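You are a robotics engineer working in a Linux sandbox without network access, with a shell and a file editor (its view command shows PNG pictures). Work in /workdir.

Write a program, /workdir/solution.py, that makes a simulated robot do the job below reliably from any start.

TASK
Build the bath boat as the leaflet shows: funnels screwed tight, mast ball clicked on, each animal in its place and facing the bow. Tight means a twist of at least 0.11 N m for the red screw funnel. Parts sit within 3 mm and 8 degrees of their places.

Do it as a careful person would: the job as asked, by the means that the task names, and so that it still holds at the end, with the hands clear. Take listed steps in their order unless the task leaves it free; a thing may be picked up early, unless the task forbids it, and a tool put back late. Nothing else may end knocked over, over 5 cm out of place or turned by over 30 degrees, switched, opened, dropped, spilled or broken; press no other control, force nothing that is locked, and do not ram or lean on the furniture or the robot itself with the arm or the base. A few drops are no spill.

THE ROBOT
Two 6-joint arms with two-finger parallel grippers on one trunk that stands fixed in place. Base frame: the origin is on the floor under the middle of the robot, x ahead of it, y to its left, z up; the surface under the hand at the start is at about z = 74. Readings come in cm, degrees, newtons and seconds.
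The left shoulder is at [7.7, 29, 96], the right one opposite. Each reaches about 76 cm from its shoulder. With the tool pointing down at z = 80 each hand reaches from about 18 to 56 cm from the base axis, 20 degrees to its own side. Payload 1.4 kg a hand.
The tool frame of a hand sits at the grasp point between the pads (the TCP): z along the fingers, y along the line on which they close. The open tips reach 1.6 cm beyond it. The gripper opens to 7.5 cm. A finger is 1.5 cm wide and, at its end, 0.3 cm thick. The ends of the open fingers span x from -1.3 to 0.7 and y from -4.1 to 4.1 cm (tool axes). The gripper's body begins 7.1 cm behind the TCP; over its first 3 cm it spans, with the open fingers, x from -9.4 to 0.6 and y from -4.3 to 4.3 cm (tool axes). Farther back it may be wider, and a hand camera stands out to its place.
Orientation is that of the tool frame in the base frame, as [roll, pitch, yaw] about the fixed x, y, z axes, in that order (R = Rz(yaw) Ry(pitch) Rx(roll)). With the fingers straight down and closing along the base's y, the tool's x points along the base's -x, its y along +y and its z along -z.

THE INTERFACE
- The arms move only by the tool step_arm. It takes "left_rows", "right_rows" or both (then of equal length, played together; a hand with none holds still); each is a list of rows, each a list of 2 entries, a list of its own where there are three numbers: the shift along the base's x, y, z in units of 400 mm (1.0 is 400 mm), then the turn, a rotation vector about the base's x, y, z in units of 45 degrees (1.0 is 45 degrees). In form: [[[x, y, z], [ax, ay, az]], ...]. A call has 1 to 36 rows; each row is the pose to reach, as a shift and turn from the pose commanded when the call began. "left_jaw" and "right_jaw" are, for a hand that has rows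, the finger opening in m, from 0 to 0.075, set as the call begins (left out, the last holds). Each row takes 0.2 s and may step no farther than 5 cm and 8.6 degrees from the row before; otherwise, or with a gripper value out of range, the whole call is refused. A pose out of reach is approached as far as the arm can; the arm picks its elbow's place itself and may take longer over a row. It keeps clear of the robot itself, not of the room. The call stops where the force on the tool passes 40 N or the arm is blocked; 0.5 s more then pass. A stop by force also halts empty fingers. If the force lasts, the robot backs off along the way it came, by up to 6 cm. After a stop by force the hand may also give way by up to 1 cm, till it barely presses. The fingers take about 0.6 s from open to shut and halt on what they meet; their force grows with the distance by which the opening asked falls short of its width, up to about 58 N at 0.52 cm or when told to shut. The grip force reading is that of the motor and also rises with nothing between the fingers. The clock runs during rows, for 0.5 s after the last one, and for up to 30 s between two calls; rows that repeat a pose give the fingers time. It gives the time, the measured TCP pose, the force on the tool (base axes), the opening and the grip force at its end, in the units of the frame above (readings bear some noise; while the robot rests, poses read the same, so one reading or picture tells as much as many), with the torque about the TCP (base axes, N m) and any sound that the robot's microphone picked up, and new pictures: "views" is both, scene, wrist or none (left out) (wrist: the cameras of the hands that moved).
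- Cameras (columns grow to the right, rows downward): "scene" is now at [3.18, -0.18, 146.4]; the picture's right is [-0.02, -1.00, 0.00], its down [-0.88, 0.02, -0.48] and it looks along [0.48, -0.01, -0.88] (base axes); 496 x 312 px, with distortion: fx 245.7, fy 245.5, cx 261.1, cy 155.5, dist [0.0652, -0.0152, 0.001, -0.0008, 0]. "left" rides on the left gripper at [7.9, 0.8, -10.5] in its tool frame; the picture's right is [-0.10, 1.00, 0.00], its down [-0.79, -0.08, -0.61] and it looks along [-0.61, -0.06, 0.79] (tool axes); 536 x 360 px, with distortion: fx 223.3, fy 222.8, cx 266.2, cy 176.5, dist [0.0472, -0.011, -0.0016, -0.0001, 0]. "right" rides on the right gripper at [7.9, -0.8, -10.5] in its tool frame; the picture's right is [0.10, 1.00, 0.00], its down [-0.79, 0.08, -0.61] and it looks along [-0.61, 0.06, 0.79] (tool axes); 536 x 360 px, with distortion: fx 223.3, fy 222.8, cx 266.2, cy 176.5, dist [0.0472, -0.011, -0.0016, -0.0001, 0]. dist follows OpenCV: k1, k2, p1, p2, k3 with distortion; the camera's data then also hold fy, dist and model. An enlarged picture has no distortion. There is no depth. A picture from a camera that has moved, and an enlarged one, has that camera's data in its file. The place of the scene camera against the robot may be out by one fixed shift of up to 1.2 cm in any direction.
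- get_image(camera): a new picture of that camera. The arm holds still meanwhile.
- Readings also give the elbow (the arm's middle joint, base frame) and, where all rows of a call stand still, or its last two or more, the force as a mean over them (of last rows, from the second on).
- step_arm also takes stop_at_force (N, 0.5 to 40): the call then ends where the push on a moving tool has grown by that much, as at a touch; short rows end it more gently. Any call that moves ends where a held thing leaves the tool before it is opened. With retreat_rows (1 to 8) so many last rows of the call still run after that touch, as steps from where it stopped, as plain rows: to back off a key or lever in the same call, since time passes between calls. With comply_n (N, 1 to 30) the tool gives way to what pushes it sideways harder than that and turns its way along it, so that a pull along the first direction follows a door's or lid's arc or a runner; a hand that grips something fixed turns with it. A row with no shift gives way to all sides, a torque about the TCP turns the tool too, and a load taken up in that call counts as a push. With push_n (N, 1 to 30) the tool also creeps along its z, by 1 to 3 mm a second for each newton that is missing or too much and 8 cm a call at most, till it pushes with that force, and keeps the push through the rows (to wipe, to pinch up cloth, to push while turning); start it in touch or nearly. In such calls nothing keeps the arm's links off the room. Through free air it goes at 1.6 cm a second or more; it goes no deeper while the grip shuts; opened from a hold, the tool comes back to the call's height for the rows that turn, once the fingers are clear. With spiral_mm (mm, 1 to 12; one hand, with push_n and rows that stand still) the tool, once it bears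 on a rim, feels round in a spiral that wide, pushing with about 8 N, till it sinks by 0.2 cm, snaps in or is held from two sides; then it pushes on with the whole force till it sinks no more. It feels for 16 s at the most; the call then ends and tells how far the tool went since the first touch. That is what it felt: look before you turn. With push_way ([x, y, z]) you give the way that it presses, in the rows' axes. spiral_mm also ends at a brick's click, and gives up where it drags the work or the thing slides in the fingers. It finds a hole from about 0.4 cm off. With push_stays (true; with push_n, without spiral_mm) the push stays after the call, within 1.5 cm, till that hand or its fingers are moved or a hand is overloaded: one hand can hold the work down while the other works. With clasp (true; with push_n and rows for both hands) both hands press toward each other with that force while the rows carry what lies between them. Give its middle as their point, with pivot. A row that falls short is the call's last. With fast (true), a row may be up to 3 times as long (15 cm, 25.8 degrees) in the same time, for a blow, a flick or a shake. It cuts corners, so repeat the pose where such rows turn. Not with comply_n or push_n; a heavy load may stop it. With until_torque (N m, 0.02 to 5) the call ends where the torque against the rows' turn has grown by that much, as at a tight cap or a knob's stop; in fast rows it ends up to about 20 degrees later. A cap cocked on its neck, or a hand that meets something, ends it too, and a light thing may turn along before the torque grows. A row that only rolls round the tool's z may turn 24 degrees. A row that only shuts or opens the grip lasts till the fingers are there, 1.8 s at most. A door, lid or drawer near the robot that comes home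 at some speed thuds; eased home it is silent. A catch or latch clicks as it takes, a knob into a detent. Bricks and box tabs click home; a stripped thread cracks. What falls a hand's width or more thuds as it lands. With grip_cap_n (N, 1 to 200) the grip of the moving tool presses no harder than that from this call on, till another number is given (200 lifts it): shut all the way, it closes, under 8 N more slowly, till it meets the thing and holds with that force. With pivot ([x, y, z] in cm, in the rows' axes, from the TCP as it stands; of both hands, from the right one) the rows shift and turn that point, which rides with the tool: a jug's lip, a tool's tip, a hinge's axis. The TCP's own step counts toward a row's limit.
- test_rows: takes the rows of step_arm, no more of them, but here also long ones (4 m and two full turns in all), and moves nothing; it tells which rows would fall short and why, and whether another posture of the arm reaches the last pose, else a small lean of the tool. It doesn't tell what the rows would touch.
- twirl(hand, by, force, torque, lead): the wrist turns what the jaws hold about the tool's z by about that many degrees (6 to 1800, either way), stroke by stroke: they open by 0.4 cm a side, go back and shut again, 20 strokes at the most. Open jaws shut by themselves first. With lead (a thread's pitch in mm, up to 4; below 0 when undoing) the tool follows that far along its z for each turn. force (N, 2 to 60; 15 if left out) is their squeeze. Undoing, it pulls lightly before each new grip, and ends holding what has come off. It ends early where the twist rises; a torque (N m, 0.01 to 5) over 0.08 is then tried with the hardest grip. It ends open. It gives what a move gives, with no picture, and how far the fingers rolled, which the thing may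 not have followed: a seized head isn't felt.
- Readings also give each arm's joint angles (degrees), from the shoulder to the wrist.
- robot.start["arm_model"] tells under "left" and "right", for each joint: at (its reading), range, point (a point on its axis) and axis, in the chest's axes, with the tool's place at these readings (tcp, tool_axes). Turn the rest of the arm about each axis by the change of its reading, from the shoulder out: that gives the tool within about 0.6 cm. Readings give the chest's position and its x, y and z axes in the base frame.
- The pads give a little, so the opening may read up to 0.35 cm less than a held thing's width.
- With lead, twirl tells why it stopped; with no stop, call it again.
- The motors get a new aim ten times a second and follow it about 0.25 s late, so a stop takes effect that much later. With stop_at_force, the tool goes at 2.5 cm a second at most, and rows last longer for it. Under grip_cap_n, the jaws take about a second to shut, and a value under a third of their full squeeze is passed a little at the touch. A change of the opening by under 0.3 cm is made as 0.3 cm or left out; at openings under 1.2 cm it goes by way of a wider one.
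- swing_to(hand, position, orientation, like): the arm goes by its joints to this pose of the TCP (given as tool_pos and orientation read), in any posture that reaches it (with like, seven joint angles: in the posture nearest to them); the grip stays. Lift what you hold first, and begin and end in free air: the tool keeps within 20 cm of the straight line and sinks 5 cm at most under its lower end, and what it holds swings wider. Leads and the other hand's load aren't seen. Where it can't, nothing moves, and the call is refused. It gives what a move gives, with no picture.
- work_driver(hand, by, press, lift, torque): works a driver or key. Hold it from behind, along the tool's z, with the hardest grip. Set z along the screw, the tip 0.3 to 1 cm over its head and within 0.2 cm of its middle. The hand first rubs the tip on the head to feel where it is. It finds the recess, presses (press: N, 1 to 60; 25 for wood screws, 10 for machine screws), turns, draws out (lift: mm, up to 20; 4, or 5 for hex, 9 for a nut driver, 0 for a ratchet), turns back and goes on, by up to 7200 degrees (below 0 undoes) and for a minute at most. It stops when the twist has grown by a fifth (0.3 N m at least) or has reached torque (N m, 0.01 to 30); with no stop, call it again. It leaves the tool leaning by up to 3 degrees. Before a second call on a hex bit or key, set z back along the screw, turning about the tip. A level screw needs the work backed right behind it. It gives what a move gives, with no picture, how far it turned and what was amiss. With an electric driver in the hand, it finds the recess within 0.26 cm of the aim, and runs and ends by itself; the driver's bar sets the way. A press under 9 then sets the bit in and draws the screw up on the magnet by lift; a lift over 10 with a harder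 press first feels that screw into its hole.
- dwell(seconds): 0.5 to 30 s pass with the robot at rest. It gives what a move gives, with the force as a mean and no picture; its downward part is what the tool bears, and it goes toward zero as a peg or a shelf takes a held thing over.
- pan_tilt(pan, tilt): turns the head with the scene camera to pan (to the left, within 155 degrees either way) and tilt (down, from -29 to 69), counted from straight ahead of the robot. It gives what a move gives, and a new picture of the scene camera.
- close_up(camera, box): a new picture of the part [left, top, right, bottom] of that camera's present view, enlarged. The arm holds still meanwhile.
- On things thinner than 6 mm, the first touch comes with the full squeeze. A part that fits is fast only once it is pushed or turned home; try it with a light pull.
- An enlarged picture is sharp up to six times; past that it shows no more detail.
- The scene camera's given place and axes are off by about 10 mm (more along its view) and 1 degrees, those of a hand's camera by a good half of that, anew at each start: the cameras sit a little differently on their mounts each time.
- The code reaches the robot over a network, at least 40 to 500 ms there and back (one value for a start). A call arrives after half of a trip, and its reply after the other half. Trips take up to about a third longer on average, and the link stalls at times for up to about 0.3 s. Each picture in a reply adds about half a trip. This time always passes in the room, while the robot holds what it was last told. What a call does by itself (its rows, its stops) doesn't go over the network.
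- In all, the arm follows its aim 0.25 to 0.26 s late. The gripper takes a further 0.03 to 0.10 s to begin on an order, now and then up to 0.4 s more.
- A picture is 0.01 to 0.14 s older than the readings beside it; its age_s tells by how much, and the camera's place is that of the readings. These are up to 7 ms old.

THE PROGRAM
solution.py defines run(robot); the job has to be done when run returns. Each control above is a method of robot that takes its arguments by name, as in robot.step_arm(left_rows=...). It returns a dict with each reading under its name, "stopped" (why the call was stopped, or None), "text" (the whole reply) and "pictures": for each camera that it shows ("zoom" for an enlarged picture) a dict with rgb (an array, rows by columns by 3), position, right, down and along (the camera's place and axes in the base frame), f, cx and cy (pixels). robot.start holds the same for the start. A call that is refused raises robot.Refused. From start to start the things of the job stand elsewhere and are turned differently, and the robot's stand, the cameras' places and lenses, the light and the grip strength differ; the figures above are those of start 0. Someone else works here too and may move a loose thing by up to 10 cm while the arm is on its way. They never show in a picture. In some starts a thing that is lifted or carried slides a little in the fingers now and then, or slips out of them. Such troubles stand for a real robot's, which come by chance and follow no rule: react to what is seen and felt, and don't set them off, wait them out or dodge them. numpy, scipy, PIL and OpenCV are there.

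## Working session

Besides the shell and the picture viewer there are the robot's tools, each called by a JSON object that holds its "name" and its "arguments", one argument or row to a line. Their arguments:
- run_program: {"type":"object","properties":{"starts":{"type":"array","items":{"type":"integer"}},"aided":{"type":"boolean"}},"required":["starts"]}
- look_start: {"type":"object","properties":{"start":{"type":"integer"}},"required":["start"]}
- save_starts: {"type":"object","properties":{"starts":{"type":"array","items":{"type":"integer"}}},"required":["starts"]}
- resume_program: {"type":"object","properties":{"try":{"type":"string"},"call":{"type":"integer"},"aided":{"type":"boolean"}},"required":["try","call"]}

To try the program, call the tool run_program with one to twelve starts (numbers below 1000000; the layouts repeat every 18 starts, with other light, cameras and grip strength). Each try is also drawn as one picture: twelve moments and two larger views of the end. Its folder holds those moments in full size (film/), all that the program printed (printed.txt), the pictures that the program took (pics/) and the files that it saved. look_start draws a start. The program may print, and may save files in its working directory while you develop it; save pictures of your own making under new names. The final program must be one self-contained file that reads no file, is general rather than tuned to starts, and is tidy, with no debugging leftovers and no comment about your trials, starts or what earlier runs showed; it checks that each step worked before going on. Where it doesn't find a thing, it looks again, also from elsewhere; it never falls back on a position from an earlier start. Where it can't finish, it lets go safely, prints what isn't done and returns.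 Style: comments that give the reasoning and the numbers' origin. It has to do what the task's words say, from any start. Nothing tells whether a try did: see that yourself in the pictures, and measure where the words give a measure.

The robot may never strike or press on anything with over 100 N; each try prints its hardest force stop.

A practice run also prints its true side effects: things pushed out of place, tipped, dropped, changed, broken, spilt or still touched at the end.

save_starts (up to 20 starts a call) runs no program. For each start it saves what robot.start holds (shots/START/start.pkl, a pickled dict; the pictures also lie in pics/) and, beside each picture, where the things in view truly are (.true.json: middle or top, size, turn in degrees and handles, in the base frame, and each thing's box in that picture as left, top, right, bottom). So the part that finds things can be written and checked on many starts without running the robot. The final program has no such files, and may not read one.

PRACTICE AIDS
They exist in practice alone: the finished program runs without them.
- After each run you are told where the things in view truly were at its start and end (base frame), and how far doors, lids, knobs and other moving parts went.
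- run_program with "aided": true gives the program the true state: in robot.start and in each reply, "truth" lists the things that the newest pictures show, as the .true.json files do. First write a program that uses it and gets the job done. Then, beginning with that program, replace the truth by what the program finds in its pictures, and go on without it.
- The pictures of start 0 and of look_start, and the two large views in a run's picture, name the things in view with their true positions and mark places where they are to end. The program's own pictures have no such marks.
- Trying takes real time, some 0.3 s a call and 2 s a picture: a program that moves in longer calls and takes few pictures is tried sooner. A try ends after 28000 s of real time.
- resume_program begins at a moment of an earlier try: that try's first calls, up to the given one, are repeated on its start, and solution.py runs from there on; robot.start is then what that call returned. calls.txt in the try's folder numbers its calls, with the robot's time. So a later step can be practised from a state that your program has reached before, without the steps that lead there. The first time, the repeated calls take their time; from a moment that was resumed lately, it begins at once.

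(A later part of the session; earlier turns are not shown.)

```bash
cd /workdir; ls; ls src tools runs; wc -l src/*.py
```

```text
F.json
P.json
cams.pkl
pics
runs
scenes.pkl
shots
sight.pkl
solution.py
src
start0
tools
runs:
005_start0
006_start14
006_start2
006_start6
009_start13
009_start2
009_start3
009_start8
010_start0
010_start1
010_start11
010_start15
010_start4
010_start5
010_start7
011_start0
011_start5

src:
10_geom.py
20_mesh.py
25_shapes.py
30_linkage.py
35_parts.py
40_vision.py
42_eyes.py
45_arm.py
50_room.py
55_bench.py
60_planner.py
base0.py
dev.py
dev_models.py
kin0.py
x_cal.py
x_pos.py
x_setup.py
x_tiles.py

tools:
ba.py
build.py
fake.py
fba.py
lay.py
lib.py
rect.py
refine.py
sheet.py
t1.py
t10.py
t11.py
t12.py
t13.py
t14.py
t15.py
t2.py
t3.py
t4.py
t5.py
t6.py
t7.py
t8.py
t9.py
    98 src/10_geom.py
   113 src/20_mesh.py
   182 src/25_shapes.py
    89 src/30_linkage.py
    88 src/35_parts.py
   343 src/40_vision.py
   202 src/42_eyes.py
   177 src/45_arm.py
   121 src/50_room.py
   198 src/55_bench.py
   142 src/60_planner.py
    38 src/base0.py
    70 src/dev.py
   118 src/dev_models.py
    21 src/kin0.py
    64 src/x_cal.py
    39 src/x_pos.py
     2 src/x_setup.py
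    15 src/x_tiles.py
  2120 total
```

```bash
cd /workdir; cat src/10_geom.py src/20_mesh.py src/25_shapes.py
```

```text
import itertools
import math

import cv2
import numpy as np

cv2.setNumThreads(1)

TABLE = 74.0   # height of the table top in the base frame (cm)


# --------------------------------------------------------------------------
# Poses: 4 x 4 matrices in cm. Angles given as numbers are degrees.
# --------------------------------------------------------------------------

def rotation(vector):
    return cv2.Rodrigues(np.asarray(vector, float))[0]


def rotation_vector(R):
    v = 0.5 * np.array([R[2, 1] - R[1, 2], R[0, 2] - R[2, 0], R[1, 0] - R[0, 1]])
    sine, cosine = math.sqrt(v @ v), 0.5 * (R[0, 0] + R[1, 1] + R[2, 2] - 1)
    if cosine < -0.99:
        return cv2.Rodrigues(np.ascontiguousarray(R))[0].ravel()
    return v * (math.atan2(sine, cosine) / sine if sine > 1e-9 else 1.0)


def about(axis, degrees):
    return rotation(np.eye(3)['xyz'.index(axis)] * math.radians(degrees))


def pose(p=(0, 0, 0), R=None):
    T = np.eye(4)
    T[:3, 3] = p
    if R is not None:
        T[:3, :3] = R
    return T


def upright(x, y, z, yaw=0.0):
    return pose((x, y, z), about('z', yaw))


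def inverse(T):
    return pose(-T[:3, :3].T @ T[:3, 3], T[:3, :3].T)


def apply(T, points):
    return np.asarray(points, float) @ T[:3, :3].T + T[:3, 3]


def shifted(T, d):
    return pose(T[:3, 3] + d, T[:3, :3])


def raised(T, dz):
    return shifted(T, (0, 0, dz))


def difference(A, B):
    """Shift (cm) and turn (rad) that take pose B to pose A, in their common axes."""
    return np.concatenate([A[:3, 3] - B[:3, 3], rotation_vector(A[:3, :3] @ B[:3, :3].T)])


def nudged(T, d):
    return pose(T[:3, 3] + d[:3], rotation(d[3:]) @ T[:3, :3])


def between(A, B, share):
    return nudged(A, difference(B, A) * share)


def yaw_of(T):
    return math.degrees(math.atan2(T[1, 0], T[0, 0]))


def lean_of(T):
    return math.degrees(math.acos(min(1.0, max(-1.0, T[2, 2]))))


def wrapped(degrees, period=360.0):
    return (degrees + period / 2) % period - period / 2


def length(v):
    return float(np.linalg.norm(v))


def unit(v):
    return v / np.maximum(np.linalg.norm(v, axis=-1, keepdims=True), 1e-12)


def hand_pose(p, yaw=0.0, tilt=0.0):
    """Fingers down, closing level. At yaw 0 the camera is on the robot's side; a positive
    tilt swings the fingertips away from the camera, which adds reach."""
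    return pose(p, about('z', yaw) @ about('y', -tilt) @ np.diag([-1.0, 1.0, -1.0]))


# --------------------------------------------------------------------------
# Shapes: meshes whose outlines and creases are compared with the pictures
# --------------------------------------------------------------------------

# Colours as they look once the table has been made neutral grey (RGB).
PAINTS = {
    'table': (100, 100, 100), 'blue': (34, 66, 112), 'cream': (166, 153, 128),
    'white': (168, 164, 156), 'steel': (140, 140, 138), 'black': (42, 41, 41),
    'red': (124, 38, 33), 'green': (42, 100, 54), 'yellow': (160, 128, 36),
    'orange': (150, 76, 33), 'tan': (136, 100, 62), 'brown': (84, 52, 31),
    'navy': (32, 44, 60), 'shade': (90, 82, 65), 'stripes': (160, 104, 98), 'any': (55, 55, 55)}
PAINT = {name: n for n, name in enumerate(PAINTS)}


def circle(r, x=0.0, y=0.0, n=32):
    a = np.arange(n) * 2 * np.pi / n
    return np.column_stack([x + r * np.cos(a), y + r * np.sin(a)])


def rectangle(dx, dy, x=0.0, y=0.0, radius=0.0):
    signs = [(1, 1), (-1, 1), (-1, -1), (1, -1)]
    if not radius:
        return np.array(signs) * (dx / 2, dy / 2) + (x, y)
    arcs = [circle(radius, sx * (dx / 2 - radius), sy * (dy / 2 - radius), 20)[np.arange(5 * k, 5 * k + 6) % 20]
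            for k, (sx, sy) in enumerate(signs)]
    return np.vstack(arcs) + (x, y)


def level(outline, z):
    return np.column_stack([outline, np.full(len(outline), z)])


class Shape:
    """Faces hide things; edges are what is looked for. Each edge knows the face to its left
    and to its right as seen from outside."""

    def __init__(self):
        self.vertices = np.zeros((0, 3))
        self.triangles = np.zeros((0, 3), int)
        self.face_paint = np.zeros(0, int)
        self.edges = np.zeros((0, 2), int)
        self.normals = np.zeros((0, 2, 3))
        self.paints = np.zeros((0, 2), int)
        self.sharp = np.zeros(0, bool)

    def _add(self, vertices, triangles, face_paint, edges, normals, paints, sharp):
        n = len(self.vertices)
        self.vertices = np.vstack([self.vertices, vertices])
        self.triangles = np.vstack([self.triangles, triangles + n])
        self.face_paint = np.concatenate([self.face_paint, face_paint])
        self.edges = np.vstack([self.edges, edges + n])
        self.normals = np.vstack([self.normals, normals])
        self.paints = np.vstack([self.paints, paints])
        self.sharp = np.concatenate([self.sharp, sharp])
        return self

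    def loft(self, rings, paint, T=None, creases=True):
        """A skin over rings (anticlockwise seen from above, from the bottom up), closed at
        both ends. paint is one name, or one for each band between two rings."""
        rings = np.array(rings, float)
        bands = [paint] * (len(rings) - 1) if isinstance(paint, str) else list(paint)
        bands = np.array([PAINT[name] for name in [bands[0]] + bands + [bands[-1]]])
        ends = [np.broadcast_to(ring.mean(0), (1,) + ring.shape) for ring in (rings[0], rings[-1])]
        V = np.concatenate([ends[0], rings, ends[1]])
        if T is not None:
            V = apply(T, V)
        m, n = V.shape[:2]
        at = np.arange(m * n).reshape(m, n)
        after, W = np.roll(at, -1, 1), np.roll(V, -1, 1)
        area = np.cross(W[1:] - V[:-1], V[1:] - W[:-1])
        N, colour = unit(area), np.repeat(bands[:, None], n, 1)
        triangles = np.concatenate([np.stack([at[:-1], after[:-1], after[1:]], -1)[1:],
                                    np.stack([at[:-1], after[1:], at[1:]], -1)[:-1]]).reshape(-1, 3)
        face_paint = np.concatenate([colour[1:], colour[:-1]]).ravel()
        edges = np.concatenate([np.stack([at[1:-1], after[1:-1]], -1),
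                                np.stack([at[1:-2], at[2:-1]], -1)]).reshape(-1, 2)
        normals = np.concatenate([np.stack([N[1:], N[:-1]], 2),
                                  np.stack([np.roll(N, 1, 1), N], 2)[1:-1]]).reshape(-1, 2, 3)
        paints = np.concatenate([np.stack([colour[1:], colour[:-1]], -1),
                                 np.stack([colour, colour], -1)[1:-1]]).reshape(-1, 2)
        bend = np.sum(normals[:, 0] * normals[:, 1], 1)
        sharp = (creases & (bend < 0.6)) | (paints[:, 0] != paints[:, 1])
        return self._add(V.reshape(-1, 3), triangles, face_paint, edges, normals, paints, sharp)

    def lathe(self, profile, paint, T=None, n=32, creases=True):
        """A body of revolution from (radius, height) pairs."""
        return self.loft([level(circle(max(r, 1e-3), n=n), z) for r, z in profile], paint, T, creases)

    def ring(self, profile, paint, T=None, creases=True):
        """A body of revolution with a hole: the profile is a closed loop."""
        first, n = len(self.triangles), 32
        self.lathe(list(profile) + [profile[0]], paint, T, n, creases)
        lids = first + len(profile) * n + np.arange(2 * n)
        self.triangles, self.face_paint = np.delete(self.triangles, lids, 0), np.delete(self.face_paint, lids)
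        return self

    def prism(self, outline, bottom, top, paint, T=None):
        return self.loft([level(outline, bottom), level(outline, top)], paint, T)

    def ball(self, centre, r, paint, n=12):
        a = np.linspace(0, np.pi, n // 2 + 2)
        return self.lathe(np.column_stack([r * np.sin(a), -r * np.cos(a)]), paint, pose(centre), n, False)

    def mark(self, outline, z, inside, outside, T=None):
        """A closed line on a flat face: the rim of a hole or of a painted patch."""
        T = np.eye(4) if T is None else T
        n = len(outline)
        edges = np.column_stack([np.arange(n), np.roll(np.arange(n), -1)])
        return self._add(apply(T, level(outline, z)), np.zeros((0, 3), int), np.zeros(0, int), edges,
                         np.tile(T[:3, 2], (n, 2, 1)), np.tile([PAINT[inside], PAINT[outside]], (n, 1)),
                         np.ones(n, bool))


# --------------------------------------------------------------------------
# The parts' shapes (cm), measured in close-up pictures. Each stands on z = 0;
# on the boat x points to the bow and y to port.
# --------------------------------------------------------------------------

POSTS = (-10.2, -4.8)                                   # x of the hull's two posts
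SOCKETS = {'fox': (0.1, 2.8), 'lion': (0.1, -2.8), 'giraffe': (9.7, 0.0)}
FUR = {'fox': 'orange', 'lion': 'tan', 'giraffe': 'yellow'}   # also the colour of its socket
MAST_X = 4.8
DECK_TOP, SOCKET_DEPTH, PEG = 1.46, 0.9, 0.88            # PEG: height of a body's square neck peg
FORWARD = about('y', 90)      # takes a shape's axis to x
SIDEWAYS = about('x', 90)     # takes a shape's y to z


def boat_outline(port_side):
    half = np.array(port_side, float)
    return np.vstack([half * (1, -1), half[-2::-1]])


GUNWALE = boat_outline([(-14, 6), (2.93, 6), (7.49, 5.19), (11.28, 3.20), (14, 0)])


def hull_shape():
    keel = boat_outline([(-14, 5.04), (1.79, 5.04), (5.80, 4.07), (8.67, 2.33), (11.05, 0)])
    wall = boat_outline([(1, -1), (-0.1, -1), (-0.3, -1), (-0.7, -0.8), (-1.4, 0)]) * 0.45
    s = Shape().loft([level(keel, 0), level(GUNWALE, 4.5), level(GUNWALE + wall, 4.5), level(keel + wall, 0.40)],
                     'blue')
    s.sharp[3 * len(keel):4 * len(keel)] = False
    for x in POSTS:
        s.lathe([(0.49, 0.2), (0.49, 11.97), (0.29, 12.30)], 'blue', pose((x, 0, 0)), 24)
    for y in (2.7, -3.9):
        for side, end in ((-1, -18.5), (1, -14)):
            cheek = [(end, 2.78), (-16.8 + side * 0.45, 2.78), (-16.8 + side * 0.45, 4.08),
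                     (-16.8 + side * 0.73, 4.5), (end, 4.5)]
            s.prism(np.array(cheek[::-side]), y, y + 1.2, 'blue', pose(R=SIDEWAYS))
        s.prism(rectangle(4.5, 1.13, -16.25, 2.215), y, y + 1.2, 'blue', pose(R=SIDEWAYS))
    middle, long, wide, rib, stub, top = 1.57, 5.20, 2.40, 0.30, 1.38, 1.20   # the ballast's cradle
    for sx in (1, -1):
        s.prism(rectangle(rib, wide + 2 * rib, middle + sx * (long + rib) / 2), 0.4, top, 'blue')
        for sy in (1, -1):
            s.prism(rectangle(stub, rib, middle + sx * (long - stub) / 2, sy * (wide + rib) / 2), 0.4, top, 'blue')
    return s


def deck_shape():
    top = DECK_TOP
    s = Shape().prism(GUNWALE, 0, top, 'cream').mark(circle(1.46, MAST_X), top, 'shade', 'cream')
    for side in (1, -1):
        s.prism(rectangle(15.95, 0.46, -5.50, side * 5.61), top, 2.8, 'white')
    for x in POSTS:
        s.mark(circle(0.57, x), top, 'shade', 'cream')
    frame, socket = 3.07, 1.90
    for animal, place in SOCKETS.items():
        s.mark(rectangle(frame, frame, *place), top, FUR[animal], 'cream')
        s.mark(rectangle(socket, socket, *place), top, 'shade', FUR[animal])
    return s


def cabin_shape():
    long, wide = 8.77, 5.17
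    s = Shape().prism(rectangle(long, wide, radius=0.54), 0, 4, 'white')
    for x in (-2.7, 2.7):
        s.mark(circle(0.57, x), 4, 'shade', 'white')
    for yaw in (0, 90, 180, 270):
        T = upright(0, 0, 2.33, yaw) @ pose(R=FORWARD)
        wall = (wide if yaw % 180 else long) / 2
        for y in np.array([-1, 0, 1] if yaw % 180 else [0]) * 2.60:
            s.mark(circle(0.86, 0, y, 24), wall + 0.04, 'yellow', 'white', T)
            s.mark(circle(0.58, 0, y, 24), wall + 0.08, 'navy', 'yellow', T)
    return s


def roof_shape():
    s = Shape().prism(rectangle(9.6, 5.8, radius=0.86), 0, 1, 'green')
    for x in (-2.7, 2.7):
        s.mark(circle(0.57, x), 1, 'green', 'green')
    return s


def ballast_shape():
    long, wide, high, bevel = 4.97, 2.17, 1.60, 0.10
    side, lid = rectangle(long, wide, radius=0.18), rectangle(long - 2 * bevel, wide - 2 * bevel, radius=0.1)
    return Shape().loft([level(lid, 0), level(side, bevel), level(side, high - bevel), level(lid, high)], 'steel')


def wheel_shape():
    """It rests on two of its six paddles, with the axle along y."""
    T = pose((0, 0, 2.11), SIDEWAYS)
    axle, reach, rim, inner = 0.39, 2.38, 2.01, 1.59
    s = Shape().lathe([(axle - 0.1, -4.3), (axle, -4.2), (axle, 4.2), (axle - 0.1, 4.3)], 'white', T, 20)
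    s.prism(circle(0.91, n=12), -2.5, 2.5, 'red', T)
    for k in range(6):
        s.prism(rectangle(reach - 0.4, 0.24, reach / 2 + 0.2), -2.5, 2.5, 'red', T @ upright(0, 0, 0, 60 * k))
    for z in (-2.5, 2.3):
        s.ring([(inner, z), (rim, z), (rim, z + 0.2), (inner, z + 0.2)], 'red', T)
    return s


def funnel_shape():
    foot, cap, band = 1.20, 1.23, 2.57
    return Shape().lathe([(foot, 0), (foot, band), (cap, band + 0.001), (cap, 3.6), (0.9, 3.6)],
                         ['red', 'black', 'black', 'black'])


def ball_shape():
    radius, middle = 1.07, 0.89
    a = np.linspace(math.acos(middle / radius), np.pi, 14)
    return Shape().lathe(np.column_stack([radius * np.sin(a), middle - radius * np.cos(a)]), 'red', creases=False)


def mast_shape():
    foot, step, shaft, shoulder, top = 1.40, 1.44, 0.49, 8.38, 0.32
    return Shape().lathe([(foot, 0), (foot, step), (shaft, step), (shaft, shoulder), (top, shoulder),
                          (top, 12.40), (0.12, 12.7)], 'brown')


def buoy_shape():
    a = np.arange(16) * np.pi / 8
    return Shape().ring(list(np.column_stack([1.25 + 0.63 * np.sin(a), 0.59 * (1 - np.cos(a))])), 'stripes',
                        creases=False)


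def pennant_shape():
    flange, step, tube, bore = 1.10, 0.48, 0.75, 0.37
    s = Shape().lathe([(flange, 0), (flange, step), (tube, step), (tube, 3), (bore, 3), (bore, 1)], 'yellow')
    return s.prism(np.array([(-3.78, 2.08), (-0.6, 0.75), (-0.6, 3.00)]), -0.1, 0.1, 'yellow', pose(R=SIDEWAYS))


def body_shape(animal):
    profile = [(1.17, 0.90), (1.40, 1.28), (1.40, 2.81), (1.11, 3.32), (0.90, 3.70)]
    if animal == 'giraffe':
        profile.append((0.75, profile[-1][1] + 2.2))
    plinth, peg, tip, neck = 1.79, 0.81, 0.72, profile[-1][1]
    s = Shape().prism(rectangle(plinth, plinth), 0, profile[0][1], FUR[animal])
    s.lathe(profile, FUR[animal], creases=False)
    return s.loft([level(rectangle(peg, peg), neck), level(rectangle(peg, peg), neck + 0.80),
                   level(rectangle(tip, tip), neck + PEG)], FUR[animal])


def head_shape(animal):
    fur = FUR[animal]
    s = Shape().lathe([(0.96, 0), (1.27, 0.33), (1.37, 0.60), (1.40, 1.19), (1.29, 1.85), (0.97, 2.28),
                       (0.60, 2.55), (0, 2.70)], fur, creases=False)
    tip, snout, nose = {'fox': (0.25, 2.25, 2.41), 'giraffe': (0.50, 2.20, 2.18), 'lion': (0.50, 1.68, 1.68)}[animal]
    s.lathe([(0.68, 1.15), (tip, snout)], 'white', pose((0, 0, 0.98), FORWARD), 20, False)
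    s.ball((nose, 0, 1.07), 0.20, 'black')
    for side in (1, -1):
        s.ball((1.1, side * 0.6, 1.8), 0.15, 'black')
        if animal == 'fox':
            s.loft([level(circle(0.47, 0, side * 0.75, 12), 2.03), level(circle(0.05, 0, side * 0.75, 12), 3.36)],
                   fur, creases=False)
        if animal == 'giraffe':
            s.ball((0, side * 1.12, 2.30), 0.34, fur).ball((0, side * 0.42, 3.25), 0.24, 'brown')
            s.prism(circle(0.13, 0, side * 0.42, 10), 2.5, 3.2, fur)
        if animal == 'lion':
            s.ball((0.32, side * 0.66, 2.38), 0.36, fur)
    if animal == 'lion':
        mane = circle(1, n=24) * np.tile([1.77, 1.62], 12)[:, None]
        s.prism(mane, -0.30, 0.30, 'brown', pose((-0.34, 0, 1.75), FORWARD))
    return s


# A finger in the tool's axes, from its root to its tip: z, x of its back and of its front
# (camera) edge, y of its inner and of its outer face.
FINGER = np.array([(-6.45, -7.0, 0.65, 0.41, 2.30), (-3.95, -5.45, 0.62, 0.25, 1.86),
                   (-2.45, -4.05, 0.60, 0.15, 1.25), (-1.25, -2.95, 0.58, 0.08, 0.77),
                   (0.37, -1.55, 0.57, 0.00, 0.49), (1.45, -0.31, 0.54, 0.01, 0.31),
                   (1.60, -0.27, 0.50, 0.06, 0.16)])


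def finger_shape(side):
    rings = [level((np.array([(front, inner), (front, outer), (back, min(outer, inner + 0.15)), (back, inner)])
                    * (1, side))[::side], z) for z, back, front, inner, outer in FINGER]
    s = Shape().loft(rings, ['any'] + ['black'] * (len(rings) - 2))
    s.sharp[:] = False
    return s


def hand_shape():
    """The gripper's body, wrist and camera stalk, only as something that hides other things."""
    s = Shape().prism(rectangle(10.6, 10, -4.1), -11, -6.6, 'any').prism(circle(3.6, -4.4, n=10), -27, -11, 'any')
    return s.prism(circle(0.8, n=6), 0, 6.5, 'any', pose((-1.5, 0, -13.2), about('y', 78)))
```

```bash
cd /workdir; cat src/30_linkage.py src/35_parts.py
```

```text
# --------------------------------------------------------------------------
# Arm kinematics
# --------------------------------------------------------------------------

def turns(axis, angles):
    """Rotation matrices about one coordinate axis for an array of angles (rad)."""
    c, s = np.cos(angles), np.sin(angles)
    R = np.zeros(np.shape(angles) + (3, 3))
    i, j = (axis + 1) % 3, (axis + 2) % 3
    R[..., axis, axis], R[..., i, i], R[..., j, j], R[..., i, j], R[..., j, i] = 1, c, c, -s, s
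    return R


class Linkage:
    """Closed-form kinematics, for whole arrays of poses. The joints (rad) are: azimuth, three
    pitches (0 is straight on), the wrist's sideways bend and its roll."""

    # The model's ranges with a margin for the joints' sag; the elbow stays off its stretch.
    LOW = np.radians([-135, -60, 10, -70, -80, -114])
    HIGH = np.radians([135, 112, 150, 98, 80, 114])

    def __init__(self, model, chest):
        base, shoulder, _, elbow, wrist, bend, roll = np.array(model['point']) + chest
        roll_axis = unit(np.array(model['axis'][6]))
        centre = roll + roll_axis * ((bend - roll) @ roll_axis)
        self.base = np.array([base[0], base[1], shoulder[2]])
        self.offset = length(shoulder - self.base)
        self.links = np.array([length(elbow - shoulder), length(wrist - elbow), length(centre - wrist)])
        self.tcp = np.array(model['tool_axes']) @ (np.array(model['tcp']) + chest - centre)

    def joints(self, q):
        """Places of the shoulder, the elbow, the wrist's pitch joint and the wrist's centre."""
        pitch = np.cumsum(q[..., 1:4], -1)
        zero = np.zeros(q.shape[:-1] + (1,))
        out = self.offset + np.concatenate([zero, np.cumsum(self.links * np.sin(pitch), -1)], -1)
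        up = np.concatenate([zero, np.cumsum(self.links * np.cos(pitch), -1)], -1)
        return self.base + np.stack([out * np.cos(q[..., :1]), out * np.sin(q[..., :1]), up], -1)

    def forward(self, q):
        R = turns(2, q[..., 0]) @ turns(1, q[..., 1:4].sum(-1)) @ turns(0, q[..., 4]) @ turns(2, q[..., 5])
        T = np.zeros(q.shape[:-1] + (4, 4))
        T[..., :3, :3], T[..., :3, 3], T[..., 3, 3] = R, self.joints(q)[..., 3, :] + R @ self.tcp, 1
        return T

    def backward(self, T):
        """Elbow-up joints; beyond the reach the elbow comes out straight, which is out of range."""
        centre = T[..., :3, 3] - T[..., :3, :3] @ self.tcp - self.base
        azimuth = np.arctan2(centre[..., 1], centre[..., 0])
        M = turns(2, -azimuth) @ T[..., :3, :3]
        pitch = np.arctan2(M[..., 0, 2], M[..., 2, 2]) % (2 * np.pi)
        upper, fore, short = self.links
        out = np.hypot(centre[..., 0], centre[..., 1]) - self.offset - short * np.sin(pitch)
        up = centre[..., 2] - short * np.cos(pitch)
        elbow = np.arccos(np.clip((out ** 2 + up ** 2 - upper ** 2 - fore ** 2) / (2 * upper * fore), -1, 1))
        shoulder = np.arctan2(out, up) - np.arctan2(fore * np.sin(elbow), upper + fore * np.cos(elbow))
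        return np.stack([azimuth, shoulder, elbow, pitch - shoulder - elbow,
                         -np.arcsin(np.clip(M[..., 1, 2], -1, 1)), np.arctan2(M[..., 1, 0], M[..., 1, 1])], -1)

    def margin(self, q):
        """Degrees to the nearest joint limit; below zero the posture can't be taken."""
        return np.degrees(np.minimum(q - self.LOW, self.HIGH - q).min(-1))

    def axes(self, q):
        """A point on each joint's axis, and its direction."""
        shoulder, elbow, wrist, centre = self.joints(q)
        plane = turns(2, q[0])
        across = plane[:, 1]
        pitched = plane @ turns(1, q[1:4].sum())
        return (np.array([self.base, shoulder, elbow, wrist, centre, centre]),
                np.array([(0, 0, 1), across, across, across, pitched[:, 0], (pitched @ turns(0, q[4]))[:, 2]]))

    def jacobian(self, q, point=None):
        """Shift of a point that rides with the hand (the TCP if none is given), and turn."""
        point = self.forward(q)[:3, 3] if point is None else point
        places, ways = self.axes(q)
        return np.vstack([np.cross(ways, point - places).T, ways.T])

    def gravity(self, q):
        """Torque of the arm's own weight on each joint (N m), from rough masses: it only
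        gives the form of the sag, whose size is measured."""
        places, ways = self.axes(q)
        masses = [(1.3, (places[1] + places[2]) / 2), (0.9, (places[2] + places[3]) / 2), (0.45, places[3]),
                  (0.4, places[4]), (0.9, places[5] + 5 * ways[5])]
        torque = np.zeros(6)
        for last, (mass, at) in enumerate(masses, 2):
            lever = at - places[:last]
            torque[:last] += 0.0981 * mass * (lever[:, 0] * ways[:last, 1] - lever[:, 1] * ways[:last, 0])
        return torque

# --------------------------------------------------------------------------
# What the planner knows of each kind of part
# --------------------------------------------------------------------------

TILTS = (-30, -22, -12, 0, 10, 20, 30, 38, 45, 51, 56)
ROUND = 15   # a round part is tried in steps of this many degrees


def grips(at, width, yaws, depths, cost=0.0, tilts=TILTS):
    """Rows of (hand pose in the part's axes, width, cost). The point at lies between the pads,
    depth (cm) from the fingertips; deeper and more upright grips hold better. At yaw 0 the
    fingers close along the part's y."""
    return [(hand_pose(at, yaw, tilt) @ pose((0.1, 0, depth - 1.6)), width,
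             cost + (tilt / 30) ** 2 + 0.6 * (max(depths) - depth))
            for yaw in yaws for tilt in tilts for depth in depths]


def cylinder(radius, bottom, top, x=0.0, y=0.0):
    return x, y, bottom, top, radius, radius, radius


class Kind:
    """blocks: upright boxes (x, y, bottom, top, half length, half width, corner radius) that
    enclose the part. symmetry: the smallest turn about z that leaves it as it is."""

    def __init__(self, shape, blocks, symmetry, holds):
        self.shape, self.blocks, self.symmetry = shape, np.array(blocks, np.float32), symmetry
        self.grips = np.array([hold[0] for hold in holds])
        self.widths = np.array([hold[1] for hold in holds])
        self.costs = np.array([hold[2] for hold in holds])
        self.turns = np.array([upright(0, 0, 0, yaw) for yaw in range(0, 360, symmetry)])
        low, high = shape.vertices.min(0), shape.vertices.max(0)
        self.middle, self.height = (low + high) / 2, high[2]
        self.radius = np.linalg.norm(shape.vertices - self.middle, axis=1).max()
        # What a first search goes by: its colours, the height of its bulk and its half width.
        self.paints = [paint for paint in np.unique(shape.face_paint) if paint != PAINT['black']
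                       and (paint != PAINT['white'] or np.all(shape.face_paint == paint))]
        self.grey = all(length(PAINT_FEATURES[paint, 1:]) < 0.1 for paint in self.paints)
        self.bulk = 0.7 if self.height > 4 * (high - low)[1] else min(self.height / 2, 2.5)
        self.girth = (high - low)[:2].min() / 2
        # Points along its edges stand for it where distances are checked.
        points = np.linspace(*shape.vertices[shape.edges.T], 13).reshape(-1, 3)
        cells = np.round(points / (0.7 + self.radius / 12)).astype(int)
        self.points = points[np.unique(cells, axis=0, return_index=True)[1]]


def all_kinds():
    around = range(0, 360, 15)
    kinds = {
        'hull': Kind(hull_shape(),
                     [(-3, 0, 0, 0.4, 11, 5, 0), (-13.8, 0, 0, 4.5, 0.25, 6, 0), (10.3, 0, 0, 4.5, 3.5, 3.9, 3.2)]
                     + [cylinder(0.5, 0, 12.3, x) for x in POSTS]
                     + [block for y in (1, -1) for block in
                        [(-5.5, 5.5 * y, 0, 4.5, 8.5, 0.55, 0), (5.2, 5 * y, 0, 4.5, 2.4, 0.8, 0),
                         (-16.25, 3.3 * y, 1.6, 4.5, 2.25, 0.6, 0)]], 360,
                     grips((POSTS[1], 0, 9), 1.0, around, (1.8,))
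                     + grips((POSTS[0], 0, 9), 1.0, (75, 90, 105, 255, 270, 285), (1.8,), 3)
                     + grips((12.3, 0, 3.9), 3.2, (0, 180), (0.6,), 8)),
        'deck': Kind(deck_shape(),
                     [(-5.5, 0, 0, 1.46, 8.5, 6, 0), (4, 0, 0, 1.46, 8, 5.7, 4.5), (11, 0, 0, 1.46, 3, 2.6, 2.4)]
                     + [(-5.5, 5.6 * y, 1.46, 2.8, 8, 0.23, 0) for y in (1, -1)], 360,
                     [hold for y in (1, -1) for hold in grips((-1.3, 5.6 * y, 2.3), 0.45, (0, 180), (0.6,))]),
        'wheel': Kind(wheel_shape(),
                      [(0, 0, 0, 4.2, 1.3, 2.5, 0), (0, 0, 1.9, 2.3, 2.4, 2.5, 0), (0, 0, 1.7, 2.5, 0.4, 4.3, 0)], 180,
                      grips((0, 0, 4.1), 2.6, (90,), (0.9,))),
        'ballast': Kind(ballast_shape(), [(0, 0, 0, 1.6, 2.5, 1.1, 0)], 180,
                        grips((0, 0, 1.1), 2.2, (0,), (0.6,)) + grips((0, 0, 1.3), 5, (90,), (0.4,), 1)),
        'cabin': Kind(cabin_shape(), [(0, 0, 0, 4, 4.4, 2.6, 0.5)], 180,
                      grips((0, 0, 2.6), 5.2, (0,), (0.8, 1.4))),
        'roof': Kind(roof_shape(), [(0, 0, 0, 1, 4.8, 2.9, 0.8)], 180, grips((0, 0, 0.6), 5.8, (0,), (0.3, 0.45))),
        'funnel': Kind(funnel_shape(), [cylinder(1.2, 0, 3.6)], ROUND, grips((0, 0, 2.2), 2.4, (0,), (0.8, 1.4))),
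        'mast': Kind(mast_shape(), [cylinder(1.4, 0, 1.5), cylinder(0.5, 0, 8.4), cylinder(0.33, 0, 12.7)], ROUND,
                     grips((0, 0, 7.4), 1.0, (0,), (1.2,))),
        'buoy': Kind(buoy_shape(), [cylinder(1.88, 0, 1.2)], ROUND, grips((0, 0, 0.6), 3.75, (0,), (0.3, 0.45))),
        'pennant': Kind(pennant_shape(), [cylinder(1.1, 0, 0.5), cylinder(0.75, 0, 3), (-2.2, 0, 1.2, 3, 1.6, 0.1, 0)],
                        360, grips((0, 0, 2.1), 1.5, [y for y in around if abs(wrapped(y, 180)) <= 30], (0.7, 1.3))),
        'ball': Kind(ball_shape(), [cylinder(1.07, 0, 1.95)], ROUND, grips((0, 0, 0.9), 2.15, (0,), (0.45, 0.65)))}
    for animal in SOCKETS:
        neck = 5.9 if animal == 'giraffe' else 3.7
        kinds[animal + ' body'] = Kind(
            body_shape(animal), [cylinder(1.4, 0, 3.2), cylinder(0.9, 0, neck), cylinder(0.5, 0, neck + 1)], 90,
            grips((0, 0, 2.3), 2.8, range(0, 90, 15), (0.5, 0.8)))
        # The fingers keep off the muzzle; the lion is held by the rim of its mane.
        swing, width = (0, 3.5) if animal == 'lion' else (45, 2.8)
        kinds[animal + ' head'] = Kind(
            head_shape(animal), [cylinder(1.4, 0, 2.6), (1.6, 0, 0.3, 1.7, 0.8, 0.55, 0), (-0.2, 0, 2, 3.5, 0.5, 1.1, 0)],
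            360, grips((0, 0, 1.3), width, [y for y in around if abs(wrapped(y, 180)) <= swing], (0.6, 0.9)))
    return kinds
```

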